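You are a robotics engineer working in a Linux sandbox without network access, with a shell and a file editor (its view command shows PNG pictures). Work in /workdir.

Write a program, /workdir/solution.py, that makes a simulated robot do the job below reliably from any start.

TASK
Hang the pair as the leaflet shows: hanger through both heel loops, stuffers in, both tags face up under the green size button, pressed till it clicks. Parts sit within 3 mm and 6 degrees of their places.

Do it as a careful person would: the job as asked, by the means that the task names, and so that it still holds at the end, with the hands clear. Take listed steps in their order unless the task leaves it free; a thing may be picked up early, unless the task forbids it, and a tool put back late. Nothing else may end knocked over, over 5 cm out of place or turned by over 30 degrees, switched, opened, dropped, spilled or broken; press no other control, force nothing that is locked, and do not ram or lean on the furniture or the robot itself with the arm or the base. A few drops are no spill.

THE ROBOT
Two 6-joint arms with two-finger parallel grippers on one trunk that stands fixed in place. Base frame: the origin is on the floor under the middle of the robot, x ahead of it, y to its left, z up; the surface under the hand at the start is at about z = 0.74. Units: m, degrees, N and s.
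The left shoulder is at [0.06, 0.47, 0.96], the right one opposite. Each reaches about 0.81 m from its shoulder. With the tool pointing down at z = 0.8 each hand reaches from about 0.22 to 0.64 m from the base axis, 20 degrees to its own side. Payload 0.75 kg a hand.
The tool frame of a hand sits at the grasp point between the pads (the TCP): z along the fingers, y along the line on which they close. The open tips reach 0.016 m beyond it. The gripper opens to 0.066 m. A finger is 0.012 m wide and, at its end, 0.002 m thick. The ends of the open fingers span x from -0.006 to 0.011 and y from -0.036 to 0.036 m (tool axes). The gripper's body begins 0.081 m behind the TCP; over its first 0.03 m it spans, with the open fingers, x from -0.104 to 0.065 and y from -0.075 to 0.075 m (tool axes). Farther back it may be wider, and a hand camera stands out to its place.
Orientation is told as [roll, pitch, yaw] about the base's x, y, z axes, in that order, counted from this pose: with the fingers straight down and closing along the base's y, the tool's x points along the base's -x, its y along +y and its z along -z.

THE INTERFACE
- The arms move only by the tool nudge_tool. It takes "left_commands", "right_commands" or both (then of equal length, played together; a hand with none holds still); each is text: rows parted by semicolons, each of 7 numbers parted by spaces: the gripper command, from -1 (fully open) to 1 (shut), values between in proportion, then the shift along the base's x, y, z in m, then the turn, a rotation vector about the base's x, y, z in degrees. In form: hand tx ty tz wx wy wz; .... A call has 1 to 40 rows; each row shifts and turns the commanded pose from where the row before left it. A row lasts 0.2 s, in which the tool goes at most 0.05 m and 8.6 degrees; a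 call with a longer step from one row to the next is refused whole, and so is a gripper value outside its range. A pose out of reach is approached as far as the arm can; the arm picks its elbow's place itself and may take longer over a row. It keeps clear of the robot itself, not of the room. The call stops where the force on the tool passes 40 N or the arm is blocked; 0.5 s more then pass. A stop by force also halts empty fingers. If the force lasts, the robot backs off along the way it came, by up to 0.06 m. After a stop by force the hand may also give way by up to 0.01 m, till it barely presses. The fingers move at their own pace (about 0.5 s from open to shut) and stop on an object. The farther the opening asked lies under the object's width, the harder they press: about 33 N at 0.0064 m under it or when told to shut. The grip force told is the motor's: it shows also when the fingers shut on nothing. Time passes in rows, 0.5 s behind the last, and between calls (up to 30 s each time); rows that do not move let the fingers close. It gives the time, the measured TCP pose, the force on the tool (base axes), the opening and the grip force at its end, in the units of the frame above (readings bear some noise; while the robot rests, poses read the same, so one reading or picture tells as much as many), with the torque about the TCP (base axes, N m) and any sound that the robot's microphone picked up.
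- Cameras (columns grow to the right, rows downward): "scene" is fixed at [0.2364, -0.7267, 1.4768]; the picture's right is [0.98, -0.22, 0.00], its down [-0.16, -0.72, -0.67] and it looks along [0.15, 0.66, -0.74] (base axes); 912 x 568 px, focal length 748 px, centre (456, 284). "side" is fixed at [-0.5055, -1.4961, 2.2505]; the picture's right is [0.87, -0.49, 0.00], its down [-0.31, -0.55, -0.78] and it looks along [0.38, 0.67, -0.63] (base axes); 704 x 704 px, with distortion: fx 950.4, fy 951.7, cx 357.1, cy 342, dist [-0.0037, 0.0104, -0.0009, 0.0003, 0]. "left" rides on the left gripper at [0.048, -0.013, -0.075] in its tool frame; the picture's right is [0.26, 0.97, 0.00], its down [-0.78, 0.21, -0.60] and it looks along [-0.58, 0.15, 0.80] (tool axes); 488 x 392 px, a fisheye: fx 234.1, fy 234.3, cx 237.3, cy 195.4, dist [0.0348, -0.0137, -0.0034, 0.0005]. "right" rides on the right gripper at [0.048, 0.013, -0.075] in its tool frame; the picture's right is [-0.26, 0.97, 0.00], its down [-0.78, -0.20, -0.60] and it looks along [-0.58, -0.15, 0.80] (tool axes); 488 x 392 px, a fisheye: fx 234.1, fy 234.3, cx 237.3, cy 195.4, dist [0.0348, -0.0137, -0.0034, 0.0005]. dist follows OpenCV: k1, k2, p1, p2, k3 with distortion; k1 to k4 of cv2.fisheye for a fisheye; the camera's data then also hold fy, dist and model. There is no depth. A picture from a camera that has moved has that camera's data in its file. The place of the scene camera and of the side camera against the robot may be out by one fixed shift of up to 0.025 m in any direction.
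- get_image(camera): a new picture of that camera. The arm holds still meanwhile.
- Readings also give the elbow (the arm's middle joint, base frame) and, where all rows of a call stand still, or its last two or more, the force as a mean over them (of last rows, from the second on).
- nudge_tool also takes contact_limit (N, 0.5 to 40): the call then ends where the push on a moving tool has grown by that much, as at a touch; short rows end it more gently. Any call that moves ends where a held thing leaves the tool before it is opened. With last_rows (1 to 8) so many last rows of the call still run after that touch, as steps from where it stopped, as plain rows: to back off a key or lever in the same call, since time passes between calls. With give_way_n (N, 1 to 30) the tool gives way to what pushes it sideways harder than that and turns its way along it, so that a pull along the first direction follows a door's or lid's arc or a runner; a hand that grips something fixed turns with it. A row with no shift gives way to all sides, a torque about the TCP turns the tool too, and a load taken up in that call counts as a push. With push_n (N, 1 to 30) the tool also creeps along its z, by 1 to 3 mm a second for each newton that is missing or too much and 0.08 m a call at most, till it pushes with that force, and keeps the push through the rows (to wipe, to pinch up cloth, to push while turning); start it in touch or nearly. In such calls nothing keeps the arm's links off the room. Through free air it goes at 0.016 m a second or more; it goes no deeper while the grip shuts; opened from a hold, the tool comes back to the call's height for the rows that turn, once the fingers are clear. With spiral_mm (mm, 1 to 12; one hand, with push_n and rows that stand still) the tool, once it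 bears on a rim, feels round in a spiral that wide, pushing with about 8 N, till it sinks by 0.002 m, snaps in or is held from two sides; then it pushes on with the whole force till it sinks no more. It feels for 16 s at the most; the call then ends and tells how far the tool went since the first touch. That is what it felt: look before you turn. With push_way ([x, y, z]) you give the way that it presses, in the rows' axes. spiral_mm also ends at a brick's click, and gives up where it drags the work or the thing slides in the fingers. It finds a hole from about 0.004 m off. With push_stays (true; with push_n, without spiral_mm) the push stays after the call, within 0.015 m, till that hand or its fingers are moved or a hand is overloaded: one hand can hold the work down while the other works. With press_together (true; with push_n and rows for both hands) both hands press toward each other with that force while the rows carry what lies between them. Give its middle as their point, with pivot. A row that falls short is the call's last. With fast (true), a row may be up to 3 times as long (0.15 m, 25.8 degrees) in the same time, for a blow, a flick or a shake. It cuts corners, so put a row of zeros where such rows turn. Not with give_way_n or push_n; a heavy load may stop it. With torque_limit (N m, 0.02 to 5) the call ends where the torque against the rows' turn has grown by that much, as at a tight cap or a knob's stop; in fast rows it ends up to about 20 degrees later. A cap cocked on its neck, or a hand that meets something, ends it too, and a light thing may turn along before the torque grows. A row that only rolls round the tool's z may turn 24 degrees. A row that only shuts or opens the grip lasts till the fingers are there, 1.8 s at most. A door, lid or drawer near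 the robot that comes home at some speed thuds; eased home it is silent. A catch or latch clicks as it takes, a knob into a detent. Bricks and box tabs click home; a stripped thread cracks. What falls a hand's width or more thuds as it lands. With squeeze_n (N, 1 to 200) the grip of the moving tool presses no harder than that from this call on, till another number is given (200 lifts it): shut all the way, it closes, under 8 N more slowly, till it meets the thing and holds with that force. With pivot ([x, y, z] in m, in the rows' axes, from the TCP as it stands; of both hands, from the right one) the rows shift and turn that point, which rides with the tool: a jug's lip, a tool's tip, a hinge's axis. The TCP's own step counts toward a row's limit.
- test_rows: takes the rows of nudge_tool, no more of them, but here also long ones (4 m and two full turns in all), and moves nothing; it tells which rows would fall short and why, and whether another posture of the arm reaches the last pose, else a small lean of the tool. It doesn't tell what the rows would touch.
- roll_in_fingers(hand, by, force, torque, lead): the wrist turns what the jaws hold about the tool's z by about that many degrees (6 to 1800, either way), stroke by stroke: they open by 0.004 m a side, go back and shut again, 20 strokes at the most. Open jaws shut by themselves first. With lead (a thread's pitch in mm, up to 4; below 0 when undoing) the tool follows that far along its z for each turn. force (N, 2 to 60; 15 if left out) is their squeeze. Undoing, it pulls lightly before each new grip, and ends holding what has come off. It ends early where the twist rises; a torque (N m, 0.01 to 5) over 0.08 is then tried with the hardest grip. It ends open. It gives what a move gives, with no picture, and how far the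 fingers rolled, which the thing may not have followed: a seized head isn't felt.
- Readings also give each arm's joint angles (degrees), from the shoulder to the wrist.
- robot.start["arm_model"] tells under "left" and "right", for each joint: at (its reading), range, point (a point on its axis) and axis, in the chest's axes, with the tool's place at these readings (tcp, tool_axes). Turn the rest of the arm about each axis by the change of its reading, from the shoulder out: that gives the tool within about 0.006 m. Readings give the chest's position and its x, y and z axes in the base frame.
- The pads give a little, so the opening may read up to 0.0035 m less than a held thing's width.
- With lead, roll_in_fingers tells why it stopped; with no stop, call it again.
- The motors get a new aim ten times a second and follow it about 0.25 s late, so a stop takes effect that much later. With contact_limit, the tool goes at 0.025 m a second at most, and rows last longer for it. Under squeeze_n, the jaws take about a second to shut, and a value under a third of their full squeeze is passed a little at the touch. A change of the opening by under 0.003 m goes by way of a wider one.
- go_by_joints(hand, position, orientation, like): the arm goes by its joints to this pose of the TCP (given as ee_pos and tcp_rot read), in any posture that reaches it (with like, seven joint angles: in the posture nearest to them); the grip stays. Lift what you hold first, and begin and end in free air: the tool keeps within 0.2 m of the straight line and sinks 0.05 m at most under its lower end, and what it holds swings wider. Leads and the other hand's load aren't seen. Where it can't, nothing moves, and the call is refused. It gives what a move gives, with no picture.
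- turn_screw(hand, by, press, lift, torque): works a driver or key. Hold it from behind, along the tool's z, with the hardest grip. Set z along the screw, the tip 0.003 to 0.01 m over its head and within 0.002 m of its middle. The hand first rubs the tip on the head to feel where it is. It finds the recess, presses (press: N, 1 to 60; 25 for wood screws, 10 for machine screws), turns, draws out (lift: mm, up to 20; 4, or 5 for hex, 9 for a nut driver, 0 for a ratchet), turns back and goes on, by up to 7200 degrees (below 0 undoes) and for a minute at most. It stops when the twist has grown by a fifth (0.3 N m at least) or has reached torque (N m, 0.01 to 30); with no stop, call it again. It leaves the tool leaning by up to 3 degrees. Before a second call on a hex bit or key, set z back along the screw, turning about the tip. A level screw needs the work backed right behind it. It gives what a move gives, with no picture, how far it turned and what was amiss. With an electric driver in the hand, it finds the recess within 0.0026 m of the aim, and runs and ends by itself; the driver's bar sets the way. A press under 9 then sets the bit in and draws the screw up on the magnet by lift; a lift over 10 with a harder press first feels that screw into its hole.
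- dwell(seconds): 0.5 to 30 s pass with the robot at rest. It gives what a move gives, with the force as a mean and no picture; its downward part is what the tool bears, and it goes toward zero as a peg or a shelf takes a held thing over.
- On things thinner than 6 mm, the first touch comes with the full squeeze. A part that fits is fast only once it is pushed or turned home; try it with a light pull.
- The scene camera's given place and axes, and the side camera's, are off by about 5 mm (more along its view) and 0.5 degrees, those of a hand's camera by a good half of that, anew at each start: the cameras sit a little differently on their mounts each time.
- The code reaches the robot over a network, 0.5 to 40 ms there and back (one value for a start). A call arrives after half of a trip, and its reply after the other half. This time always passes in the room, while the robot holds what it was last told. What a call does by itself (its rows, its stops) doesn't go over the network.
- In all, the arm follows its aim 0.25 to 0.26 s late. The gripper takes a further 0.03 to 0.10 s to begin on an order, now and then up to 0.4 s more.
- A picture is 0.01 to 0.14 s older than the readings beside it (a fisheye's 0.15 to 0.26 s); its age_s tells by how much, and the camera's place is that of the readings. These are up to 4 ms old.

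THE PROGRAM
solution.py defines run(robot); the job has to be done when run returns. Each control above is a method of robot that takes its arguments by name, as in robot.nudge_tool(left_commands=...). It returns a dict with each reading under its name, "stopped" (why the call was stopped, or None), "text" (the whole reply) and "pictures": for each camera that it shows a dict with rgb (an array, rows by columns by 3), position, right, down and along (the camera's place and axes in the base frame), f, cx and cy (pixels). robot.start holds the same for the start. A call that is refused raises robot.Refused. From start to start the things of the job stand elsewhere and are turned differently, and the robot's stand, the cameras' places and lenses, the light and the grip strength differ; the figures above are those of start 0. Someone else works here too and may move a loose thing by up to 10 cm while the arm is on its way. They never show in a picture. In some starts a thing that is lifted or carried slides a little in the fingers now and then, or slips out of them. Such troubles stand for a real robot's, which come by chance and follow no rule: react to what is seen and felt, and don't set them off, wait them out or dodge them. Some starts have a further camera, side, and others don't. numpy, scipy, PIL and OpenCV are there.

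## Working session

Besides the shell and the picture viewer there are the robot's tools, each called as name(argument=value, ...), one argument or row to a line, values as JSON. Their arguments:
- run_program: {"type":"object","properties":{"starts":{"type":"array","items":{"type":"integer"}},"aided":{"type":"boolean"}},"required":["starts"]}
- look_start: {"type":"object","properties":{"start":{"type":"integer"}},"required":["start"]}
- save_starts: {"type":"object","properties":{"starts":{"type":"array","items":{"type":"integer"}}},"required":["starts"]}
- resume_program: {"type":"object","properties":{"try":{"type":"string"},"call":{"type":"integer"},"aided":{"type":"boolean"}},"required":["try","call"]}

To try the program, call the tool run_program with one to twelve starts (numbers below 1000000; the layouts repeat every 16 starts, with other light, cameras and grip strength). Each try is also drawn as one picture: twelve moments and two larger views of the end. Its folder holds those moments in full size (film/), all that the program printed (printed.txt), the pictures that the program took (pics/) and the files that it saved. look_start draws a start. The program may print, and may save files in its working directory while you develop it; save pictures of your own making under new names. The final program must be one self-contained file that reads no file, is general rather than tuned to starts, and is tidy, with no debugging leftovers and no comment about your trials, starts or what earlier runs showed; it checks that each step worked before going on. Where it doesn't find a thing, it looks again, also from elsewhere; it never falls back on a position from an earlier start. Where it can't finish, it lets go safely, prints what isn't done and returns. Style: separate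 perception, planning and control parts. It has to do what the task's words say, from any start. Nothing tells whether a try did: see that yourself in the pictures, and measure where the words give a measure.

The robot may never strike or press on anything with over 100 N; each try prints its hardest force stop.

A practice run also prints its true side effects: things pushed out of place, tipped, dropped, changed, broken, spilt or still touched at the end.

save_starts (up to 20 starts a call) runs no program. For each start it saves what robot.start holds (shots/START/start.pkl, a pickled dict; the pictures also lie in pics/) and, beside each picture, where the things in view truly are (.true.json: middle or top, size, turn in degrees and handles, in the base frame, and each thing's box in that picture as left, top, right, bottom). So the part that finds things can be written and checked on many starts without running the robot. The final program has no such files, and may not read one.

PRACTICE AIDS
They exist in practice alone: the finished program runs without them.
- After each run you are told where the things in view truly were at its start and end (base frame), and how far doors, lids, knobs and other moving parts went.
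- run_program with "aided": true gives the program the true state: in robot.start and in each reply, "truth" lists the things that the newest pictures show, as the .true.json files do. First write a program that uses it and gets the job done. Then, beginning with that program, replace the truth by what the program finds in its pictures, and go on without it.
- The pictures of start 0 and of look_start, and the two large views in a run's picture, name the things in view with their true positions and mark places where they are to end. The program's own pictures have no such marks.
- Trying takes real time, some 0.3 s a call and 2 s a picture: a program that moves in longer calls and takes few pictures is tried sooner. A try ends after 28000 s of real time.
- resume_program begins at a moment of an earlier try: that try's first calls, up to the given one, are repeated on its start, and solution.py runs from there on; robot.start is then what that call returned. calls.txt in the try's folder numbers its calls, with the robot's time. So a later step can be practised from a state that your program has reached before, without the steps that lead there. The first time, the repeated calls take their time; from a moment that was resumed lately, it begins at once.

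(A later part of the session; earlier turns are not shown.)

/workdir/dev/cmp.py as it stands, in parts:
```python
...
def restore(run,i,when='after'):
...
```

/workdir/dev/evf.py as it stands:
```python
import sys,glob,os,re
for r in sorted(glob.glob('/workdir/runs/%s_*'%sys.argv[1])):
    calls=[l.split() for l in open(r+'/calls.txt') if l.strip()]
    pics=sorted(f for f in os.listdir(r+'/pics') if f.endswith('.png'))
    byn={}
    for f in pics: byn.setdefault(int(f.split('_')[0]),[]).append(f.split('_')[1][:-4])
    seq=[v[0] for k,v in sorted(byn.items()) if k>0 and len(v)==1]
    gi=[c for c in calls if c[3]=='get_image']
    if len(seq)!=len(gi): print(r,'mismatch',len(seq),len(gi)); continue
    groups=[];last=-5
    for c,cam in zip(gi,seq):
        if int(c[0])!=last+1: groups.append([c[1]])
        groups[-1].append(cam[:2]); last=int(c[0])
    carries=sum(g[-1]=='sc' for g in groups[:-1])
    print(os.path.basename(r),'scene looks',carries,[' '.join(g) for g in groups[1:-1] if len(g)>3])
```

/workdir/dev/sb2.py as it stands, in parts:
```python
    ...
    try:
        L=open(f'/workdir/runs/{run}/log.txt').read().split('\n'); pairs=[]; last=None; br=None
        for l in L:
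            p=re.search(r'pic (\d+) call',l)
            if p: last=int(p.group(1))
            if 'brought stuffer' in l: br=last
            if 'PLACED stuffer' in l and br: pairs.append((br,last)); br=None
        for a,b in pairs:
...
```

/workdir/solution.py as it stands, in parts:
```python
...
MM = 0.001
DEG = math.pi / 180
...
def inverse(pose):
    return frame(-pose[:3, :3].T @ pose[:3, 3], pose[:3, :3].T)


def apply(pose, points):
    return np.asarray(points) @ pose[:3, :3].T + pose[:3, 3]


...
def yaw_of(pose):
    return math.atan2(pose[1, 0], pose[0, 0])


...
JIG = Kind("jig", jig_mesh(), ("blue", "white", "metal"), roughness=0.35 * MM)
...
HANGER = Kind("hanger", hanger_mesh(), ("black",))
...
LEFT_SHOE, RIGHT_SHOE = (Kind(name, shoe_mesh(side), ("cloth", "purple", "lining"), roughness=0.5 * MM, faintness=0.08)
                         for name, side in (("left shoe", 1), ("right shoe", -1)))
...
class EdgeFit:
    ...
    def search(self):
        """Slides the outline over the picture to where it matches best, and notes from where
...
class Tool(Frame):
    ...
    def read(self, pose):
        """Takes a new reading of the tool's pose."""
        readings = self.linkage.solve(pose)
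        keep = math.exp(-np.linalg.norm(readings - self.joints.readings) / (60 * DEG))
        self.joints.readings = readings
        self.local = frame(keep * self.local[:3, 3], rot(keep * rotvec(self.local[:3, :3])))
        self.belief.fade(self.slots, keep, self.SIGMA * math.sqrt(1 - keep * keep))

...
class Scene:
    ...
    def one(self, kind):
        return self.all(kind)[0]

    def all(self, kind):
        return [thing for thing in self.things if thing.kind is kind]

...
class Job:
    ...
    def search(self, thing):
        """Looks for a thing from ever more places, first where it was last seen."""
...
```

run_program(
  starts=[1119,1120,1121,1122,1123,1124,1125,1126,1127,1128,1129,1130],
)

```text
start 1119: the program ran to its end; ended at 545 s after 394 calls; force stops 1, the hardest at 40 N; side effects: none; picture: runs/049_start1119/film.png
truly, at the start (base frame, m): studded hanger middle [0.425, 0.331, 0.771], turned -101.0 degrees; kraft tag middle [0.414, 0.231, 0.763], turned -101.0 degrees; barcode tag middle [0.401, 0.167, 0.763], turned -101.0 degrees; light blue trainer middle [0.47, -0.47, 0.782], turned -109.0 degrees; pulp stuffer middle [0.446, -0.225, 0.772], turned 59.0 degrees; light blue trainer middle [0.57, -0.256, 0.782], turned -169.0 degrees; pulp stuffer middle [0.42, -0.155, 0.772], turned -62.0 degrees; green size button middle [0.519, -0.037, 0.748], turned -175.0 degrees; tag rest middle [0.421, 0.265, 0.751], turned -101.0 degrees; yellow size button middle [0.57, 0.22, 0.748], turned -90.0 degrees; red size button middle [0.61, 0.28, 0.748], turned -90.0 degrees; shoe strap middle [0.571, -0.266, 0.802], turned to -0.0 degrees (shut 0.0, open 110.0)
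truly, at the end (base frame, m): studded hanger middle [0.456, -0.05, 0.819], turned -89.0 degrees; kraft tag middle [0.455, -0.031, 0.815], turned 179.0 degrees; barcode tag middle [0.454, -0.071, 0.816], turned 0.0 degrees; light blue trainer middle [0.581, -0.007, 0.782], turned -89.0 degrees; pulp stuffer middle [0.547, -0.007, 0.795], turned -89.0 degrees; light blue trainer middle [0.582, -0.093, 0.782], turned -89.0 degrees; pulp stuffer middle [0.549, -0.095, 0.795], turned -90.0 degrees; green size button middle [0.454, -0.05, 0.825], turned -177.0 degrees; tag rest middle [0.421, 0.265, 0.751], turned -101.0 degrees
truly, parts that move: shoe strap turns from 0 (shut) to 110 (open) degrees: -0 at the start, -0 to -0 on the way, -0 at the end; shoe strap turns from 0 (shut) to 110 (open) degrees: -0 at the start, -0 to -0 on the way, -0 at the end; shoe strap turns from 0 (shut) to 110 (open) degrees: -0 at the start, -0 to -0 on the way, -0 at the end; shoe strap turns from 0 (shut) to 110 (open) degrees: -0 at the start, -0 to -0 on the way, -0 at the end; shoe strap turns from 0 (shut) to 110 (open) degrees: -0 at the start, -0 to -0 on the way, -0 at the end; shoe strap turns from 0 (shut) to 110 (open) degrees: -0 at the start, -0 to -0 on the way, -0 at the end; shoe strap turns from 0 (shut) to 110 (open) degrees: -0 at the start, -0 to -0 on the way, -0 at the end; shoe strap turns from 0 (shut) to 110 (open) degrees: -0 at the start, -0 to -0 on the way, -0 at the end
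The pair is hung.

start 1120: the program ran to its end; ended at 436 s after 311 calls; force stops 0; side effects: none; picture: runs/049_start1120/film.png
truly, at the start (base frame, m): studded hanger middle [0.297, 0.316, 0.771], turned -97.0 degrees; kraft tag middle [0.294, 0.216, 0.763], turned -97.0 degrees; barcode tag middle [0.285, 0.152, 0.763], turned -97.0 degrees; light blue trainer middle [0.358, -0.362, 0.782], turned 13.0 degrees; pulp stuffer middle [0.355, -0.174, 0.772], turned 108.0 degrees; light blue trainer middle [0.47, 0.087, 0.782], turned 1.0 degrees; pulp stuffer middle [0.251, -0.248, 0.772], turned -116.0 degrees; green size button middle [0.201, 0.334, 0.748], turned -103.0 degrees; shoe strap middle [0.47, 0.096, 0.802], turned to -0.0 degrees (shut 0.0, open 110.0); yellow size button middle [0.42, 0.22, 0.748], turned -90.0 degrees; tag rest middle [0.298, 0.251, 0.751], turned -97.0 degrees; red size button middle [0.46, 0.28, 0.748], turned -90.0 degrees; shoe strap middle [0.356, -0.353, 0.802], turned to -0.0 degrees (shut 0.0, open 110.0); leaflet middle [0.714, -0.053, 0.873], turned -82.0 degrees
truly, at the end (base frame, m): studded hanger middle [0.305, -0.05, 0.819], turned -90.0 degrees; kraft tag middle [0.305, -0.031, 0.815], turned 178.0 degrees; barcode tag middle [0.304, -0.071, 0.816], turned 0.0 degrees; light blue trainer middle [0.433, -0.006, 0.782], turned -90.0 degrees; pulp stuffer middle [0.398, -0.007, 0.795], turned 90.0 degrees; light blue trainer middle [0.432, -0.092, 0.782], turned -89.0 degrees; pulp stuffer middle [0.398, -0.094, 0.795], turned -90.0 degrees; green size button middle [0.304, -0.05, 0.825], turned 2.0 degrees; tag rest middle [0.298, 0.251, 0.751], turned -97.0 degrees; yellow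 size button middle [0.42, 0.22, 0.748], turned -90.0 degrees; shoe strap middle [0.441, -0.092, 0.802], turned to -0.0 degrees (shut 0.0, open 110.0)
truly, parts that move: shoe strap turns from 0 (shut) to 110 (open) degrees: -0 at the start, -0 to -0 on the way, -0 at the end; shoe strap turns from 0 (shut) to 110 (open) degrees: -0 at the start, -0 to -0 on the way, -0 at the end; shoe strap turns from 0 (shut) to 110 (open) degrees: -0 at the start, -0 to -0 on the way, -0 at the end; shoe strap turns from 0 (shut) to 110 (open) degrees: -0 at the start, -0 to -0 on the way, -0 at the end; shoe strap turns from 0 (shut) to 110 (open) degrees: -0 at the start, -0 to -0 on the way, -0 at the end; shoe strap turns from 0 (shut) to 110 (open) degrees: -0 at the start, -0 to -0 on the way, -0 at the end; shoe strap turns from 0 (shut) to 110 (open) degrees: -0 at the start, -0 to -0 on the way, -0 at the end; shoe strap turns from 0 (shut) to 110 (open) degrees: -0 at the start, -0 to -0 on the way, -0 at the end
The pair is hung.

start 1121: the program ran to its end; ended at 449 s after 316 calls; force stops 0; side effects: none; picture: runs/049_start1121/film.png
truly, at the start (base frame, m): studded hanger middle [0.352, 0.294, 0.771], turned -81.0 degrees; kraft tag middle [0.377, 0.196, 0.763], turned -81.0 degrees; barcode tag middle [0.387, 0.132, 0.763], turned -81.0 degrees; light blue trainer middle [0.434, -0.474, 0.782], turned -94.0 degrees; pulp stuffer middle [0.261, -0.169, 0.772], turned 27.0 degrees; light blue trainer middle [0.401, -0.258, 0.782], turned -164.0 degrees; pulp stuffer middle [0.601, -0.306, 0.772], turned 46.0 degrees; green size button middle [0.262, 0.268, 0.748], turned 163.0 degrees; shoe strap middle [0.403, -0.267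, 0.802], turned to -0.0 degrees (shut 0.0, open 110.0); tag rest middle [0.372, 0.231, 0.751], turned -81.0 degrees; yellow size button middle [0.47, 0.22, 0.748], turned -90.0 degrees; red size button middle [0.51, 0.28, 0.748], turned -90.0 degrees; shoe strap middle [0.444, -0.474, 0.802], turned to -0.0 degrees (shut 0.0, open 110.0); leaflet middle [0.721, 0.06, 0.873], turned -74.0 degrees
truly, at the end (base frame, m): studded hanger middle [0.356, -0.051, 0.819], turned -89.0 degrees; kraft tag middle [0.354, -0.032, 0.815], turned -180.0 degrees; barcode tag middle [0.354, -0.071, 0.816], turned 0.0 degrees; light blue trainer middle [0.482, -0.005, 0.782], turned -89.0 degrees; pulp stuffer middle [0.449, -0.008, 0.795], turned -89.0 degrees; light blue trainer middle [0.482, -0.093, 0.782], turned -90.0 degrees; pulp stuffer middle [0.448, -0.094, 0.795], turned 89.0 degrees; green size button middle [0.354, -0.051, 0.825], turned -96.0 degrees; tag rest middle [0.372, 0.231, 0.751], turned -81.0 degrees
truly, parts that move: shoe strap turns from 0 (shut) to 110 (open) degrees: -0 at the start, -0 to -0 on the way, -0 at the end; shoe strap turns from 0 (shut) to 110 (open) degrees: -0 at the start, -0 to -0 on the way, -0 at the end; shoe strap turns from 0 (shut) to 110 (open) degrees: -0 at the start, -0 to -0 on the way, -0 at the end; shoe strap turns from 0 (shut) to 110 (open) degrees: -0 at the start, -0 to -0 on the way, -0 at the end; shoe strap turns from 0 (shut) to 110 (open) degrees: -0 at the start, -0 to -0 on the way, -0 at the end; shoe strap turns from 0 (shut) to 110 (open) degrees: -0 at the start, -0 to -0 on the way, -0 at the end; shoe strap turns from 0 (shut) to 110 (open) degrees: -0 at the start, -0 to -0 on the way, -0 at the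 end; shoe strap turns from 0 (shut) to 110 (open) degrees: -0 at the start, -0 to -0 on the way, -0 at the end
The pair is hung.

start 1122: the program ran to its end; ended at 607 s after 414 calls; force stops 0; side effects: none; picture: runs/049_start1122/film.png
truly, at the start (base frame, m): studded hanger middle [0.434, 0.305, 0.771], turned -97.0 degrees; kraft tag middle [0.43, 0.204, 0.763], turned -97.0 degrees; barcode tag middle [0.422, 0.14, 0.763], turned -97.0 degrees; light blue trainer middle [0.657, -0.428, 0.782], turned 103.0 degrees; pulp stuffer middle [0.429, 0.046, 0.772], turned 36.0 degrees; light blue trainer middle [0.566, -0.257, 0.782], turned -44.0 degrees; pulp stuffer middle [0.424, -0.307, 0.772], turned 38.0 degrees; green size button middle [0.499, 0.032, 0.748], turned 81.0 degrees; tag rest middle [0.435, 0.239, 0.751], turned -97.0 degrees; shoe strap middle [0.573, -0.25, 0.802], turned to -0.0 degrees (shut 0.0, open 110.0); yellow size button middle [0.62, 0.17, 0.748], turned -90.0 degrees; red size button middle [0.66, 0.23, 0.748], turned -90.0 degrees
truly, at the end (base frame, m): studded hanger middle [0.506, -0.098, 0.819], turned -92.0 degrees; kraft tag middle [0.505, -0.079, 0.815], turned 178.0 degrees; barcode tag middle [0.504, -0.118, 0.816], turned -1.0 degrees; light blue trainer middle [0.633, -0.057, 0.782], turned -90.0 degrees; pulp stuffer middle [0.598, -0.145, 0.795], turned -90.0 degrees; light blue trainer middle [0.633, -0.144, 0.782], turned -89.0 degrees; pulp stuffer middle [0.6, -0.056, 0.795], turned 91.0 degrees; green size button middle [0.504, -0.098, 0.825], turned 88.0 degrees; tag rest middle [0.435, 0.239, 0.751], turned -97.0 degrees
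truly, parts that move: shoe strap turns from 0 (shut) to 110 (open) degrees: -0 at the start, -0 to -0 on the way, -0 at the end; shoe strap turns from 0 (shut) to 110 (open) degrees: -0 at the start, -0 to -0 on the way, -0 at the end; shoe strap turns from 0 (shut) to 110 (open) degrees: -0 at the start, -0 to -0 on the way, -0 at the end; shoe strap turns from 0 (shut) to 110 (open) degrees: -0 at the start, -0 to -0 on the way, -0 at the end; shoe strap turns from 0 (shut) to 110 (open) degrees: -0 at the start, -0 to -0 on the way, -0 at the end; shoe strap turns from 0 (shut) to 110 (open) degrees: -0 at the start, -0 to -0 on the way, -0 at the end; shoe strap turns from 0 (shut) to 110 (open) degrees: -0 at the start, -0 to -0 on the way, -0 at the end; shoe strap turns from 0 (shut) to 110 (open) degrees: -0 at the start, -0 to -0 on the way, -0 at the end
The pair is hung.

start 1123: the program ran to its end; ended at 456 s after 334 calls; force stops 0; side effects: none; picture: runs/049_start1123/film.png
truly, at the start (base frame, m): studded hanger middle [0.274, 0.126, 0.771], turned -76.0 degrees; kraft tag middle [0.307, 0.031, 0.763], turned -76.0 degrees; barcode tag middle [0.323, -0.032, 0.763], turned -76.0 degrees; light blue trainer middle [0.317, -0.45, 0.782], turned 141.0 degrees; pulp stuffer middle [0.258, -0.247, 0.772], turned -166.0 degrees; light blue trainer middle [0.444, -0.236, 0.782], turned -170.0 degrees; pulp stuffer middle [0.627, -0.23, 0.772], turned -171.0 degrees; green size button middle [0.513, 0.097, 0.748], turned -137.0 degrees; tag rest middle [0.299, 0.065, 0.751], turned -76.0 degrees; shoe strap middle [0.446, -0.245, 0.802], turned to -0.0 degrees (shut 0.0, open 110.0); yellow size button middle [0.47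, 0.12, 0.748], turned -90.0 degrees; shoe strap middle [0.311, -0.457, 0.802], turned to -0.0 degrees (shut 0.0, open 110.0); red size button middle [0.51, 0.18, 0.748], turned -90.0 degrees; leaflet middle [0.785, -0.226, 0.873], turned -95.0 degrees
truly, at the end (base frame, m): studded hanger middle [0.356, -0.151, 0.819], turned -89.0 degrees; kraft tag middle [0.354, -0.131, 0.815], turned 180.0 degrees; barcode tag middle [0.354, -0.171, 0.816], turned 0.0 degrees; light blue trainer middle [0.483, -0.108, 0.782], turned -90.0 degrees; pulp stuffer middle [0.449, -0.106, 0.795], turned -91.0 degrees; light blue trainer middle [0.483, -0.194, 0.782], turned -90.0 degrees; pulp stuffer middle [0.448, -0.194, 0.795], turned 90.0 degrees; green size button middle [0.354, -0.151, 0.825], turned 177.0 degrees; tag rest middle [0.299, 0.065, 0.751], turned -76.0 degrees
truly, parts that move: shoe strap turns from 0 (shut) to 110 (open) degrees: -0 at the start, -0 to -0 on the way, -0 at the end; shoe strap turns from 0 (shut) to 110 (open) degrees: -0 at the start, -0 to -0 on the way, -0 at the end; shoe strap turns from 0 (shut) to 110 (open) degrees: -0 at the start, -0 to -0 on the way, -0 at the end; shoe strap turns from 0 (shut) to 110 (open) degrees: -0 at the start, -0 to -0 on the way, -0 at the end; shoe strap turns from 0 (shut) to 110 (open) degrees: -0 at the start, -0 to -0 on the way, -0 at the end; shoe strap turns from 0 (shut) to 110 (open) degrees: -0 at the start, -0 to -0 on the way, -0 at the end; shoe strap turns from 0 (shut) to 110 (open) degrees: -0 at the start, -0 to -0 on the way, -0 at the end; shoe strap turns from 0 (shut) to 110 (open) degrees: -0 at the start, -0 to -0 on the way, -0 at the end
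The pair is hung.

start 1124: the program ran to its end; ended at 463 s after 334 calls; force stops 0; side effects: none; picture: runs/049_start1124/film.png
truly, at the start (base frame, m): studded hanger middle [0.282, 0.225, 0.771], turned -76.0 degrees; kraft tag middle [0.314, 0.13, 0.763], turned -76.0 degrees; barcode tag middle [0.33, 0.067, 0.763], turned -76.0 degrees; light blue trainer middle [0.34, -0.563, 0.782], turned 165.0 degrees; pulp stuffer middle [0.262, -0.032, 0.772], turned -166.0 degrees; light blue trainer middle [0.498, -0.072, 0.782], turned -119.0 degrees; pulp stuffer middle [0.42, -0.301, 0.772], turned 109.0 degrees; green size button middle [0.253, -0.252, 0.748], turned 40.0 degrees; tag rest middle [0.306, 0.164, 0.751], turned -76.0 degrees; shoe strap middle [0.506, -0.077, 0.802], turned to -0.0 degrees (shut 0.0, open 110.0); yellow size button middle [0.47, 0.12, 0.748], turned -90.0 degrees; red size button middle [0.51, 0.18, 0.748], turned -90.0 degrees; shoe strap middle [0.338, -0.573, 0.802], turned to -0.0 degrees (shut 0.0, open 110.0)
truly, at the end (base frame, m): studded hanger middle [0.355, -0.15, 0.819], turned -90.0 degrees; kraft tag middle [0.354, -0.13, 0.815], turned -180.0 degrees; barcode tag middle [0.354, -0.17, 0.816], turned 1.0 degrees; light blue trainer middle [0.482, -0.108, 0.782], turned -90.0 degrees; pulp stuffer middle [0.447, -0.191, 0.795], turned -92.0 degrees; light blue trainer middle [0.482, -0.193, 0.782], turned -90.0 degrees; pulp stuffer middle [0.448, -0.106, 0.795], turned 90.0 degrees; green size button middle [0.353, -0.15, 0.825], turned 42.0 degrees; tag rest middle [0.306, 0.164, 0.751], turned -76.0 degrees
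truly, parts that move: shoe strap turns from 0 (shut) to 110 (open) degrees: -0 at the start, -0 to -0 on the way, -0 at the end; shoe strap turns from 0 (shut) to 110 (open) degrees: -0 at the start, -0 to -0 on the way, -0 at the end; shoe strap turns from 0 (shut) to 110 (open) degrees: -0 at the start, -0 to -0 on the way, -0 at the end; shoe strap turns from 0 (shut) to 110 (open) degrees: -0 at the start, -0 to -0 on the way, -0 at the end; shoe strap turns from 0 (shut) to 110 (open) degrees: -0 at the start, -0 to -0 on the way, -0 at the end; shoe strap turns from 0 (shut) to 110 (open) degrees: -0 at the start, -0 to -0 on the way, -0 at the end; shoe strap turns from 0 (shut) to 110 (open) degrees: -0 at the start, -0 to -0 on the way, -0 at the end; shoe strap turns from 0 (shut) to 110 (open) degrees: -0 at the start, -0 to -0 on the way, -0 at the end
The pair is hung.

start 1125: the program ran to its end; ended at 555 s after 394 calls; force stops 0; side effects: none; picture: runs/049_start1125/film.png
truly, at the start (base frame, m): studded hanger middle [0.406, 0.348, 0.771], turned -97.0 degrees; kraft tag middle [0.403, 0.247, 0.763], turned -97.0 degrees; barcode tag middle [0.395, 0.183, 0.763], turned -97.0 degrees; light blue trainer middle [0.515, -0.291, 0.782], turned 85.0 degrees; pulp stuffer middle [0.439, -0.128, 0.772], turned 74.0 degrees; light blue trainer middle [0.656, 0.036, 0.782], turned -61.0 degrees; pulp stuffer middle [0.445, -0.192, 0.772], turned -86.0 degrees; green size button middle [0.506, -0.124, 0.748], turned -66.0 degrees; shoe strap middle [0.506, -0.291, 0.802], turned to -0.0 degrees (shut 0.0, open 110.0); tag rest middle [0.407, 0.282, 0.751], turned -97.0 degrees; shoe strap middle [0.665, 0.04, 0.802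], turned to -0.0 degrees (shut 0.0, open 110.0); yellow size button middle [0.57, 0.27, 0.748], turned -90.0 degrees; red size button middle [0.61, 0.33, 0.748], turned -90.0 degrees
truly, at the end (base frame, m): studded hanger middle [0.456, 0.001, 0.819], turned -91.0 degrees; kraft tag middle [0.455, 0.02, 0.815], turned 180.0 degrees; barcode tag middle [0.455, -0.019, 0.816], turned -1.0 degrees; light blue trainer middle [0.583, 0.043, 0.782], turned -90.0 degrees; pulp stuffer middle [0.55, 0.044, 0.795], turned 90.0 degrees; light blue trainer middle [0.583, -0.042, 0.782], turned -89.0 degrees; pulp stuffer middle [0.551, -0.044, 0.795], turned -89.0 degrees; green size button middle [0.454, 0.001, 0.825], turned -46.0 degrees; tag rest middle [0.407, 0.282, 0.751], turned -97.0 degrees
truly, parts that move: shoe strap turns from 0 (shut) to 110 (open) degrees: -0 at the start, -0 to -0 on the way, -0 at the end; shoe strap turns from 0 (shut) to 110 (open) degrees: -0 at the start, -0 to -0 on the way, -0 at the end; shoe strap turns from 0 (shut) to 110 (open) degrees: -0 at the start, -0 to -0 on the way, -0 at the end; shoe strap turns from 0 (shut) to 110 (open) degrees: -0 at the start, -0 to -0 on the way, -0 at the end; shoe strap turns from 0 (shut) to 110 (open) degrees: -0 at the start, -0 to -0 on the way, -0 at the end; shoe strap turns from 0 (shut) to 110 (open) degrees: -0 at the start, -0 to -0 on the way, -0 at the end; shoe strap turns from 0 (shut) to 110 (open) degrees: -0 at the start, -0 to -0 on the way, -0 at the end; shoe strap turns from 0 (shut) to 110 (open) degrees: -0 at the start, -0 to -0 on the way, -0 at the end
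The pair is hung.

start 1126: the program ran to its end; ended at 413 s after 294 calls; force stops 0; side effects: none; picture: runs/049_start1126/film.png
truly, at the start (base frame, m): studded hanger middle [0.3, 0.268, 0.771], turned -101.0 degrees; kraft tag middle [0.289, 0.168, 0.763], turned -101.0 degrees; barcode tag middle [0.276, 0.104, 0.763], turned -101.0 degrees; light blue trainer middle [0.296, -0.459, 0.782], turned -135.0 degrees; pulp stuffer middle [0.318, 0.003, 0.772], turned -83.0 degrees; light blue trainer middle [0.347, -0.254, 0.782], turned -74.0 degrees; pulp stuffer middle [0.485, -0.256, 0.772], turned 37.0 degrees; green size button middle [0.387, 0.233, 0.748], turned 85.0 degrees; shoe strap middle [0.356, -0.252, 0.802], turned to -0.0 degrees (shut 0.0, open 110.0); tag rest middle [0.296, 0.202, 0.751], turned -101.0 degrees; yellow size button middle [0.42, 0.17, 0.748], turned -90.0 degrees; red size button middle [0.46, 0.23, 0.748], turned -90.0 degrees; leaflet middle [0.67, -0.139, 0.873], turned -103.0 degrees; shoe strap middle [0.303, -0.465, 0.802], turned to -0.0 degrees (shut 0.0, open 110.0)
truly, at the end (base frame, m): studded hanger middle [0.306, -0.1, 0.819], turned -90.0 degrees; kraft tag middle [0.304, -0.08, 0.815], turned -180.0 degrees; barcode tag middle [0.304, -0.12, 0.816], turned 1.0 degrees; light blue trainer middle [0.432, -0.054, 0.782], turned -90.0 degrees; pulp stuffer middle [0.397, -0.054, 0.795], turned -90.0 degrees; light blue trainer middle [0.432, -0.142, 0.782], turned -90.0 degrees; pulp stuffer middle [0.398, -0.143, 0.795], turned 88.0 degrees; green size button middle [0.304, -0.1, 0.825], turned 144.0 degrees; tag rest middle [0.296, 0.202, 0.751], turned -101.0 degrees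; shoe strap middle [0.441, -0.143, 0.802], turned to -0.0 degrees (shut 0.0, open 110.0); yellow size button middle [0.42, 0.17, 0.748], turned -90.0 degrees; red size button middle [0.46, 0.23, 0.748], turned -90.0 degrees
truly, parts that move: shoe strap turns from 0 (shut) to 110 (open) degrees: -0 at the start, -0 to -0 on the way, -0 at the end; shoe strap turns from 0 (shut) to 110 (open) degrees: -0 at the start, -0 to -0 on the way, -0 at the end; shoe strap turns from 0 (shut) to 110 (open) degrees: -0 at the start, -0 to -0 on the way, -0 at the end; shoe strap turns from 0 (shut) to 110 (open) degrees: -0 at the start, -0 to -0 on the way, -0 at the end; shoe strap turns from 0 (shut) to 110 (open) degrees: -0 at the start, -0 to -0 on the way, -0 at the end; shoe strap turns from 0 (shut) to 110 (open) degrees: -0 at the start, -0 to -0 on the way, -0 at the end; shoe strap turns from 0 (shut) to 110 (open) degrees: -0 at the start, -0 to -0 on the way, -0 at the end; shoe strap turns from 0 (shut) to 110 (open) degrees: -0 at the start, -0 to -0 on the way, -0 at the end
Not done: stuffer

start 1127: the program ran to its end; ended at 427 s after 280 calls; force stops 0; side effects: none; picture: runs/049_start1127/film.png
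truly, at the start (base frame, m): studded hanger middle [0.309, 0.47, 0.771], turned -101.0 degrees; kraft tag middle [0.299, 0.37, 0.763], turned -101.0 degrees; barcode tag middle [0.288, 0.306, 0.763], turned -101.0 degrees; light blue trainer middle [0.503, -0.214, 0.782], turned -97.0 degrees; pulp stuffer middle [0.31, -0.057, 0.772], turned 23.0 degrees; light blue trainer middle [0.517, -0.041, 0.782], turned -153.0 degrees; pulp stuffer middle [0.381, -0.311, 0.772], turned -45.0 degrees; green size button middle [0.306, 0.149, 0.748], turned 10.0 degrees; shoe strap middle [0.521, -0.049, 0.802], turned to -0.0 degrees (shut 0.0, open 110.0); shoe strap middle [0.513, -0.215, 0.802], turned to -0.0 degrees (shut 0.0, open 110.0); yellow size button middle [0.47, 0.32, 0.748], turned -90.0 degrees; tag rest middle [0.306, 0.404, 0.751], turned -101.0 degrees; red size button middle [0.51, 0.38, 0.748], turned -90.0 degrees
truly, at the end (base frame, m): studded hanger middle [0.356, 0.049, 0.819], turned -90.0 degrees; kraft tag middle [0.354, 0.07, 0.815], turned 179.0 degrees; barcode tag middle [0.354, 0.029, 0.816], turned 0.0 degrees; light blue trainer middle [0.482, 0.095, 0.782], turned -90.0 degrees; pulp stuffer middle [0.448, 0.095, 0.795], turned 92.0 degrees; light blue trainer middle [0.482, 0.007, 0.782], turned -91.0 degrees; pulp stuffer middle [0.448, 0.006, 0.795], turned -91.0 degrees; green size button middle [0.354, 0.049, 0.825], turned 5.0 degrees; tag rest middle [0.306, 0.404, 0.751], turned -101.0 degrees
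truly, parts that move: shoe strap turns from 0 (shut) to 110 (open) degrees: -0 at the start, -0 to -0 on the way, -0 at the end; shoe strap turns from 0 (shut) to 110 (open) degrees: -0 at the start, -0 to -0 on the way, -0 at the end; shoe strap turns from 0 (shut) to 110 (open) degrees: -0 at the start, -0 to -0 on the way, -0 at the end; shoe strap turns from 0 (shut) to 110 (open) degrees: -0 at the start, -0 to -0 on the way, -0 at the end; shoe strap turns from 0 (shut) to 110 (open) degrees: -0 at the start, -0 to -0 on the way, -0 at the end; shoe strap turns from 0 (shut) to 110 (open) degrees: -0 at the start, -0 to -0 on the way, -0 at the end; shoe strap turns from 0 (shut) to 110 (open) degrees: -0 at the start, -0 to -0 on the way, -0 at the end; shoe strap turns from 0 (shut) to 110 (open) degrees: -0 at the start, -0 to -0 on the way, -0 at the end
The pair is hung.

start 1128: the program ran to its end; ended at 428 s after 304 calls; force stops 0; side effects: none; picture: runs/049_start1128/film.png
truly, at the start (base frame, m): studded hanger middle [0.33, 0.369, 0.771], turned -88.0 degrees; kraft tag middle [0.342, 0.27, 0.763], turned -88.0 degrees; barcode tag middle [0.344, 0.205, 0.763], turned -88.0 degrees; light blue trainer middle [0.527, -0.42, 0.782], turned -2.0 degrees; pulp stuffer middle [0.44, -0.185, 0.772], turned -142.0 degrees; light blue trainer middle [0.267, -0.192, 0.782], turned -150.0 degrees; pulp stuffer middle [0.447, -0.394, 0.772], turned 60.0 degrees; green size button middle [0.306, 0.126, 0.748], turned -69.0 degrees; shoe strap middle [0.272, -0.2, 0.802], turned to -0.0 degrees (shut 0.0, open 110.0); yellow size button middle [0.42, 0.22, 0.748], turned -90.0 degrees; tag rest middle [0.341, 0.305,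 0.751], turned -88.0 degrees; red size button middle [0.46, 0.28, 0.748], turned -90.0 degrees
truly, at the end (base frame, m): studded hanger middle [0.306, -0.051, 0.819], turned -90.0 degrees; kraft tag middle [0.304, -0.03, 0.815], turned -180.0 degrees; barcode tag middle [0.305, -0.07, 0.816], turned 1.0 degrees; light blue trainer middle [0.432, -0.006, 0.782], turned -89.0 degrees; pulp stuffer middle [0.399, -0.006, 0.795], turned -90.0 degrees; light blue trainer middle [0.433, -0.092, 0.782], turned -90.0 degrees; pulp stuffer middle [0.398, -0.093, 0.795], turned 89.0 degrees; green size button middle [0.305, -0.051, 0.825], turned -24.0 degrees; tag rest middle [0.341, 0.305, 0.751], turned -88.0 degrees; yellow size button middle [0.42, 0.22, 0.748], turned -90.0 degrees; shoe strap middle [0.442, -0.092, 0.802], turned to -0.0 degrees (shut 0.0, open 110.0)
truly, parts that move: shoe strap turns from 0 (shut) to 110 (open) degrees: -0 at the start, -0 to -0 on the way, -0 at the end; shoe strap turns from 0 (shut) to 110 (open) degrees: -0 at the start, -0 to -0 on the way, -0 at the end; shoe strap turns from 0 (shut) to 110 (open) degrees: -0 at the start, -0 to -0 on the way, -0 at the end; shoe strap turns from 0 (shut) to 110 (open) degrees: -0 at the start, -0 to -0 on the way, -0 at the end; shoe strap turns from 0 (shut) to 110 (open) degrees: -0 at the start, -0 to -0 on the way, -0 at the end; shoe strap turns from 0 (shut) to 110 (open) degrees: -0 at the start, -0 to -0 on the way, -0 at the end; shoe strap turns from 0 (shut) to 110 (open) degrees: -0 at the start, -0 to -0 on the way, -0 at the end; shoe strap turns from 0 (shut) to 110 (open) degrees: -0 at the start, -0 to -0 on the way, -0 at the end
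The pair is hung.

start 1129: the program ran to its end; ended at 484 s after 321 calls; force stops 0; side effects: none; picture: runs/049_start1129/film.png
truly, at the start (base frame, m): studded hanger middle [0.375, 0.263, 0.771], turned -92.0 degrees; kraft tag middle [0.38, 0.163, 0.763], turned -92.0 degrees; barcode tag middle [0.378, 0.098, 0.763], turned -92.0 degrees; light blue trainer middle [0.609, -0.344, 0.782], turned -124.0 degrees; pulp stuffer middle [0.394, 0.027, 0.772], turned -70.0 degrees; light blue trainer middle [0.529, -0.091, 0.782], turned -14.0 degrees; pulp stuffer middle [0.549, -0.48, 0.772], turned -27.0 degrees; green size button middle [0.422, -0.159, 0.748], turned -59.0 degrees; tag rest middle [0.382, 0.198, 0.751], turned -92.0 degrees; yellow size button middle [0.52, 0.22, 0.748], turned -90.0 degrees; shoe strap middle [0.532, -0.082, 0.802], turned to -0.0 degrees (shut 0.0, open 110.0); red size button middle [0.56, 0.28, 0.748], turned -90.0 degrees; shoe strap middle [0.617, -0.349, 0.802], turned to -0.0 degrees (shut 0.0, open 110.0)
truly, at the end (base frame, m): studded hanger middle [0.406, -0.049, 0.819], turned -90.0 degrees; kraft tag middle [0.405, -0.03, 0.815], turned 180.0 degrees; barcode tag middle [0.405, -0.07, 0.816], turned 1.0 degrees; light blue trainer middle [0.532, -0.006, 0.782], turned -89.0 degrees; pulp stuffer middle [0.498, -0.095, 0.795], turned -91.0 degrees; light blue trainer middle [0.532, -0.094, 0.782], turned -90.0 degrees; pulp stuffer middle [0.499, -0.006, 0.795], turned -90.0 degrees; green size button middle [0.405, -0.049, 0.825], turned -56.0 degrees; tag rest middle [0.382, 0.198, 0.751], turned -92.0 degrees
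truly, parts that move: shoe strap turns from 0 (shut) to 110 (open) degrees: -0 at the start, -0 to -0 on the way, -0 at the end; shoe strap turns from 0 (shut) to 110 (open) degrees: -0 at the start, -0 to -0 on the way, -0 at the end; shoe strap turns from 0 (shut) to 110 (open) degrees: -0 at the start, -0 to -0 on the way, -0 at the end; shoe strap turns from 0 (shut) to 110 (open) degrees: -0 at the start, -0 to -0 on the way, -0 at the end; shoe strap turns from 0 (shut) to 110 (open) degrees: -0 at the start, -0 to -0 on the way, -0 at the end; shoe strap turns from 0 (shut) to 110 (open) degrees: -0 at the start, -0 to -0 on the way, -0 at the end; shoe strap turns from 0 (shut) to 110 (open) degrees: -0 at the start, -0 to -0 on the way, -0 at the end; shoe strap turns from 0 (shut) to 110 (open) degrees: -0 at the start, -0 to -0 on the way, -0 at the end
The pair is hung.

start 1130: the program ran to its end; ended at 405 s after 286 calls; force stops 0; side effects: none; picture: runs/049_start1130/film.png
truly, at the start (base frame, m): studded hanger middle [0.352, 0.333, 0.771], turned -86.0 degrees; kraft tag middle [0.369, 0.234, 0.763], turned -86.0 degrees; barcode tag middle [0.374, 0.169, 0.763], turned -86.0 degrees; light blue trainer middle [0.52, -0.419, 0.782], turned -41.0 degrees; pulp stuffer middle [0.341, -0.311, 0.772], turned -10.0 degrees; light blue trainer middle [0.521, -0.207, 0.782], turned -157.0 degrees; pulp stuffer middle [0.31, -0.196, 0.772], turned -107.0 degrees; green size button middle [0.395, 0.076, 0.748], turned 32.0 degrees; tag rest middle [0.366, 0.269, 0.751], turned -86.0 degrees; shoe strap middle [0.524, -0.216, 0.802], turned to -0.0 degrees (shut 0.0, open 110.0); yellow size button middle [0.52, 0.22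, 0.748], turned -90.0 degrees; red size button middle [0.56, 0.28, 0.748], turned -90.0 degrees; shoe strap middle [0.526, -0.412, 0.802], turned to -0.0 degrees (shut 0.0, open 110.0)
truly, at the end (base frame, m): studded hanger middle [0.406, -0.051, 0.819], turned -89.0 degrees; kraft tag middle [0.405, -0.03, 0.815], turned 178.0 degrees; barcode tag middle [0.405, -0.071, 0.816], turned 1.0 degrees; light blue trainer middle [0.532, -0.007, 0.782], turned -89.0 degrees; pulp stuffer middle [0.498, -0.006, 0.795], turned -90.0 degrees; light blue trainer middle [0.532, -0.093, 0.782], turned -89.0 degrees; pulp stuffer middle [0.498, -0.094, 0.795], turned -89.0 degrees; green size button middle [0.404, -0.051, 0.825], turned 2.0 degrees; tag rest middle [0.366, 0.269, 0.751], turned -86.0 degrees
truly, parts that move: shoe strap turns from 0 (shut) to 110 (open) degrees: -0 at the start, -0 to -0 on the way, -0 at the end; shoe strap turns from 0 (shut) to 110 (open) degrees: -0 at the start, -0 to -0 on the way, -0 at the end; shoe strap turns from 0 (shut) to 110 (open) degrees: -0 at the start, -0 to -0 on the way, -0 at the end; shoe strap turns from 0 (shut) to 110 (open) degrees: -0 at the start, -0 to -0 on the way, -0 at the end; shoe strap turns from 0 (shut) to 110 (open) degrees: -0 at the start, -0 to -0 on the way, -0 at the end; shoe strap turns from 0 (shut) to 110 (open) degrees: -0 at the start, -0 to -0 on the way, -0 at the end; shoe strap turns from 0 (shut) to 110 (open) degrees: -0 at the start, -0 to -0 on the way, -0 at the end; shoe strap turns from 0 (shut) to 110 (open) degrees: -0 at the start, -0 to -0 on the way, -0 at the end
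The pair is hung.
```

```bash
cd /workdir && cp solution.py bak/solution_final_049.py && cp -r src bak/src_049 && python dev/evf.py 049; grep -n -i -B3 -A2 -E "stop|force" runs/049_start1119/calls.txt | cut -c1-170 | head -20; sed -n 30,33p runs/049_start1119/calls.txt | cut -c1-250
cat > dev/sb3.py <<'E'
from cmp import *
import os,re
for run in sys.argv[1:]:
    try:
        L=open(f'/workdir/runs/{run}/log.txt').read().split('\n'); M={}; last=None
        for l in L:
            p=re.search(r'pic (\d+) call',l)
            if p: last=int(p.group(1))
            for k in ('brought left shoe','PLACED left shoe','brought right shoe','PLACED right shoe','PLACED stuffer','PLACED kraft','PLACED green'):
                if k in l: M[k]=last
        def sh(i,kind):
            sc,d,pic=restore(run,i); J=inverse(sc.one(JIG).pose); t=sc.one(kind); P=J@t.pose; m=apply(J,t.middle)/MM
            if kind is HANGER: return [P[0,3]/MM,P[1,3]/MM,yaw_of(P)/DEG]
            return [m[0]+25.7-126.6,m[1]-43.4*(1 if kind is LEFT_SHOE else -1),yaw_of(P)/DEG]
        out=[]
        for k in ('brought left shoe','PLACED left shoe','PLACED right shoe','PLACED stuffer','PLACED kraft'): out+=sh(M[k],LEFT_SHOE)
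        out+=sh(last,LEFT_SHOE)
        for k in ('brought right shoe','PLACED right shoe','PLACED stuffer','PLACED kraft'): out+=sh(M[k],RIGHT_SHOE)
        out+=sh(last,RIGHT_SHOE)
        for i in (M['PLACED right shoe'],M['PLACED kraft'],M['PLACED green']-1,M['PLACED green'],last): out+=sh(i,HANGER)
        print(run,*['%.2f'%v for v in out],flush=True)
    except Exception as e: print('#',run,repr(e)[:80],file=sys.stderr)
E
cd dev && python sb3.py $(ls ../runs | grep -E '^0(3[3-9]|40|47)' | while read r; do [ -f ../runs/$r/log.txt ] && echo $r; done) > /tmp/sb3.txt 2>/tmp/sb3.err; wc -l /tmp/sb3.txt /tmp/sb3.err
python - <<'E'
import numpy as np
np.set_printoptions(precision=2,suppress=True,linewidth=150)
A=np.array([[float(v) for v in l.split()[1:]] for l in open('/tmp/sb3.txt')]).reshape(-1,16,3)
A=A[(abs(A)<5).all((1,2))]; print(len(A))
N='L held,L placed,L afterR,L afterSt,L afterKraft,L end,R held,R placed,R afterSt,R afterKraft,R end,H afterR,H kraft,H held,H placed,H end'.split(',')
for i,n in enumerate(N):
    d=A[:,i]-A[:,i-1]
    print('%-13s'%n,'mean',A[:,i].mean(0),'sd',A[:,i].std(0),*(['  step mean',d.mean(0),'sd',d.std(0)] if i not in (0,6,11) else []))
E
```

```text
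049_start1119 scene looks 12 []
049_start1120 scene looks 10 []
049_start1121 scene looks 11 ['140.7 ri sc si']
049_start1122 scene looks 13 ['509.6 ri sc si', '536.2 ri sc si']
049_start1123 scene looks 10 []
049_start1124 scene looks 11 []
049_start1125 scene looks 14 ['508.8 ri sc si']
049_start1126 scene looks 12 []
049_start1127 scene looks 10 ['84.2 ri sc si']
049_start1128 scene looks 11 []
049_start1129 scene looks 10 []
049_start1130 scene looks 9 ['137.1 ri sc si']
30 49.5 s nudge_tool
31 51.2 s nudge_tool
32 51.3 s get_image
33 51.4 s get_image
   70 /tmp/sb3.txt
    7 /tmp/sb3.err
   77 total
70
L held        mean [0.18 0.04 0.  ] sd [0.47 0.46 0.16]
L placed      mean [ 0.15 -0.07  0.26] sd [0.67 0.57 0.32]   step mean [-0.03 -0.11  0.25] sd [0.48 0.53 0.28]
L afterR      mean [ 0.27 -0.26  0.54] sd [0.69 0.65 0.41]   step mean [ 0.12 -0.19  0.29] sd [0.42 0.48 0.28]
L afterSt     mean [ 0.18 -0.07  0.31] sd [0.68 0.74 0.44]   step mean [-0.09  0.19 -0.23] sd [0.53 0.39 0.3 ]
L afterKraft  mean [0.2  0.03 0.33] sd [0.64 0.72 0.45]   step mean [0.02 0.1  0.03] sd [0.15 0.11 0.06]
L end         mean [0.14 0.03 0.37] sd [0.63 0.71 0.46]   step mean [-0.06  0.    0.04] sd [0.16 0.11 0.09]
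R held        mean [ 0.15  0.03 -0.01] sd [0.39 0.42 0.17]
R placed      mean [ 0.22 -0.    0.15] sd [0.53 0.53 0.29]   step mean [ 0.07 -0.03  0.17] sd [0.38 0.39 0.29]
R afterSt     mean [-0.04 -0.17 -0.01] sd [0.8  0.67 0.41]   step mean [-0.26 -0.17 -0.16] sd [0.67 0.47 0.3 ]
R afterKraft  mean [-0.03  0.06  0.04] sd [0.65 0.66 0.41]   step mean [0.01 0.24 0.05] sd [0.45 0.21 0.17]
R end         mean [-0.07  0.04  0.15] sd [0.6  0.64 0.44]   step mean [-0.03 -0.02  0.1 ] sd [0.22 0.15 0.13]
H afterR      mean [ 0.29 -0.01  0.33] sd [0.27 0.32 0.7 ]
H kraft       mean [ 0.35 -0.    0.38] sd [0.22 0.29 0.76]   step mean [0.06 0.01 0.05] sd [0.28 0.27 0.64]
H held        mean [ 0.45 -0.01  0.06] sd [0.29 0.4  0.66]   step mean [ 0.1  -0.01 -0.32] sd [0.31 0.38 0.96]
H placed      mean [ 0.46 -0.02  0.06] sd [0.29 0.41 0.64]   step mean [ 0.   -0.01 -0.  ] sd [0.04 0.05 0.13]
H end         mean [ 0.46 -0.02  0.09] sd [0.29 0.41 0.64]   step mean [0.   0.   0.03] sd [0.03 0.02 0.08]
```

```bash
cd /workdir && cat > dev/sb4.py <<'E'
from cmp import *
import os,re
for run in sys.argv[1:]:
    try:
        L=open(f'/workdir/runs/{run}/log.txt').read().split('\n'); M={}; last=None
        for l in L:
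            p=re.search(r'pic (\d+) call',l)
            if p: last=int(p.group(1))
            for k in ('brought green','PLACED green'):
                if k in l: M[k]=last
        out=[]
        for i in range(M['brought green'],M['PLACED green']+1):
            sc,d,pic=restore(run,i); P=inverse(sc.one(JIG).pose)@sc.one(HANGER).pose
            mid=apply(inverse(sc.one(HANGER).pose),(sc.one(LEFT_SHOE).middle+sc.one(RIGHT_SHOE).middle)/2)
            out.append('%5.2f/%4.1f'%(yaw_of(P)/DEG,P[1,3]/MM))
        if len(out)>4 or os.environ.get('ALL'): print(run[:3],run[9:],d['camera'][0],*out,'| mid %.1f'%(mid[1]/MM),flush=True)
    except Exception as e: print('#',run,repr(e)[:80],file=sys.stderr)
E
cd dev && python sb4.py $(ls ../runs | grep -E '^0(3[5-9]|40|47)' | while read r; do [ -f ../runs/$r/log.txt ] && echo $r; done) 2>/dev/null; cd ..; grep -n "def reach" -A42 src/70_control.py; grep -n "def jostle" -A14 src/50_eyes.py; grep -n "def lookout_pose" -A16 src/60_plan.py
```

```text
035 1019 r -2.89/ 0.5 -2.98/ 0.6 -2.86/ 0.6 -1.97/ 0.7 -0.82/ 0.8 -0.67/ 0.7 | mid 0.2
035 1027 l  0.96/-0.5  1.01/-0.4  1.10/-0.4  0.47/-0.6  0.33/-0.6 | mid 0.0
035 1030 l  1.35/-0.2  1.35/-0.1  1.54/-0.2  0.89/-0.4  1.03/-0.4 | mid -1.2
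035 1031 l  2.39/-0.6  2.43/-0.7  2.48/-0.7  0.68/-0.7  0.52/-0.7 | mid -1.0
035 1034 l  1.55/-0.3  2.02/-0.4  2.62/-0.4  2.10/-0.4  1.69/-0.5  1.27/-0.4  1.12/-0.4  1.40/-0.3  1.52/-0.3 | mid -3.0
036 1037 l  1.44/-0.7  1.58/-0.7  2.15/-0.7  1.23/-0.7  1.68/-0.6  1.11/-0.6  0.50/-0.5  1.17/-0.5 | mid -1.2
036 1038 r -1.03/ 0.1 -1.05/ 0.2 -1.05/ 0.2 -0.20/ 0.2 -0.21/ 0.2 | mid -0.7
036 1041 l  1.25/-0.2  1.36/-0.1  1.52/-0.1  1.76/-0.2  0.83/-0.3  0.95/-0.3 | mid -1.2
036 1043 l  1.72/-0.3  1.76/-0.3  2.06/-0.3  1.35/-0.4  1.11/-0.4  1.04/-0.4  0.23/-0.5  0.24/-0.5 | mid -0.4
037 1048 l  2.40/-0.4  2.49/-0.5  2.61/-0.5  2.10/-0.2  0.72/-0.2  0.47/-0.3 | mid -0.6
037 1050 l  2.40/-0.3  2.56/-0.3  2.73/-0.4  2.31/-0.4  1.85/-0.5  1.04/-0.6  0.94/-0.7  0.66/-0.8 | mid 0.3
037 1051 r -1.42/-0.0 -1.31/-0.1 -1.18/-0.1 -0.30/-0.2 -0.33/-0.2 | mid -0.2
037 1052 r -2.21/ 0.1 -2.23/ 0.0 -2.24/ 0.0 -1.25/-0.0 -0.48/-0.0 -0.48/ 0.0 | mid 1.8
037 1054 r -1.48/ 0.5 -1.57/ 0.5 -1.63/ 0.5 -0.46/ 0.7 -0.38/ 0.6 | mid -0.3
037 1056 l  1.91/-0.2  2.01/-0.3  2.08/-0.4  1.80/-0.4  1.54/-0.5  1.72/-0.4  1.63/-0.5  1.48/-0.5  1.48/-0.5 | mid -1.6
040 1059 l  1.78/-0.3  1.82/-0.3  1.88/-0.3  1.20/-0.4  0.51/-0.4  0.48/-0.5 | mid -0.3
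040 1062 l  2.05/ 0.1  2.09/ 0.1  2.11/ 0.1  1.13/-0.1  0.64/-0.3  0.72/-0.3 | mid -0.7
040 1063 l  2.86/-0.4  3.04/-0.5  3.23/-0.6  2.40/-0.5  0.83/-0.6  0.64/-0.7 | mid 0.7
040 1069 l  1.30/-0.3  1.36/-0.4  1.36/-0.4  1.26/-0.5  0.76/-0.6  0.62/-0.7 | mid -0.4
047 1095 l  1.91/-0.4  1.78/-0.4  1.71/-0.5  0.63/-0.4  0.47/-0.4 | mid -0.5
139:    def reach(self, pose, tolerance, focus=ON_FINGERTIPS, tries=6, learn=True):
140-        """Goes straight to a pose and works off what the soft joints leave.  Returns False if
141-        something holds the hand back."""
142-        if joint_room(self.tool.readings_for(pose)) < min(-9 * DEG, joint_room(self.readings) - 3 * DEG):
143-            raise Setback("a pose is out of the %s arm's reach" % self.hand)
144-        distance, stalls = self.distance_to(pose, focus), 0
145-        for _ in range(tries):
146-            if distance < tolerance or stalls == 2:
147-                break
148-            if distance > 5 * MM:
149-                self.follow(straight_path(self.tool, self.tool.pose, pose, 8 * MM), learn)
150-            else:
151-                self.follow([self.readings + self._fine_step(self.tool.readings_for(pose), focus)], learn)
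152-            before, distance = distance, self.distance_to(pose, focus)
153-            stalls = stalls + 1 if distance > max(3 * MM, 0.5 * before) else 0
154-        return stalls < 2
155-
156-    def travel(self, pose):
157-        """Goes to a pose over whatever is in between."""
158-        path = free_path(self.scene, self.tool, pose)
159-        if path is None:
160-            raise Setback("the %s hand has no free path" % self.hand)
161-        self.follow(path)
162-
163-    def rise(self, height):
164-        """Goes up, drawing in where the arm is at its limit."""
165-        readings = self.tool.readings_for(raised(self.tool.pose, height))
166-        top = self.tool.pose_at(np.clip(readings, JOINT_LOW - 8 * DEG, JOINT_HIGH + 6 * DEG))
167-        self.follow(straight_path(self.tool, self.tool.pose, top, 12 * MM))
168-
169-    def push_down(self, force):
170-        """Bears down on the fingertips with about that force, without pushing sideways."""
171-        wrench = np.r_[-force * UP, np.cross(self.tool.pose[:3, :3] @ FINGERTIP, -force * UP)]
172-        bend = self.GIVE * (self.tool.linkage.jacobian(self.readings).T @ wrench)
173-        goal = self._command_for(self.readings, np.clip(bend / (0.3 * DEG), -1, 1)) + bend
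174-        self._send([(self.command + goal) / 2, goal])
175-
176-    def open_to(self, gap):
177-        self.grip = 1 - 2 * gap / FULL_GAP
178-        self._send([self.command])
179-
180-    def shut(self, force):
181-        self.grip = 1.0
210:    def jostle(self, thing):
211-        """A thing may have been nudged, the hanger within its play, and what lies on it with it or not."""
212-        along, across, turn = (0.15, 0.15, 1) if thing.kind is HANGER else (0.45, 0.3, 0.3)
213-        sigma = sigmas((along, across, 0.02), (0.02, 0.02, turn))
214-        riders = [other for other in self.things if other.parent is thing]
215-        for rider in riders:
216-            rider.attach(thing.parent)
217-        for part in [thing] + riders:
218-            part.loosen(np.diag(sigma ** 2))
219-        for rider in riders:
220-            rider.attach(thing)
221-
222-    def refind_load(self, tool, to_beat):
223-        """Looks for a held thing that has swung about the line between the fingertips."""
224-        thing = self.load_of(tool)
161:def lookout_pose(tool, spot, height=0.2):
162-    """A pose from which the hand's camera sees a spot of the table, or None."""
163-    away = spot[:2] - tool.linkage.shoulder[:2]
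164-    heading = math.atan2(away[1], away[0])
165-    for pitch, back in itertools.product((0, -15, -30), (0.05, 0.1, 0.15, 0.2, 0.25)):
166-        pose = frame((*(spot[:2] - back * unit(away)), TABLE_Z + height),
167-                     rot_z(heading) @ rot_y(pitch * DEG) @ TOOL_DOWN)
168-        if joint_room(tool.readings_for(pose)) > 5 * DEG and back >= -0.004 * pitch:
169-            return pose
170-    return None
171-
172-
173-# ======================================================================================
174-# Planning: grasps
175-# ======================================================================================
176-
177-# About where either hand's camera sits in the tool frame.
```

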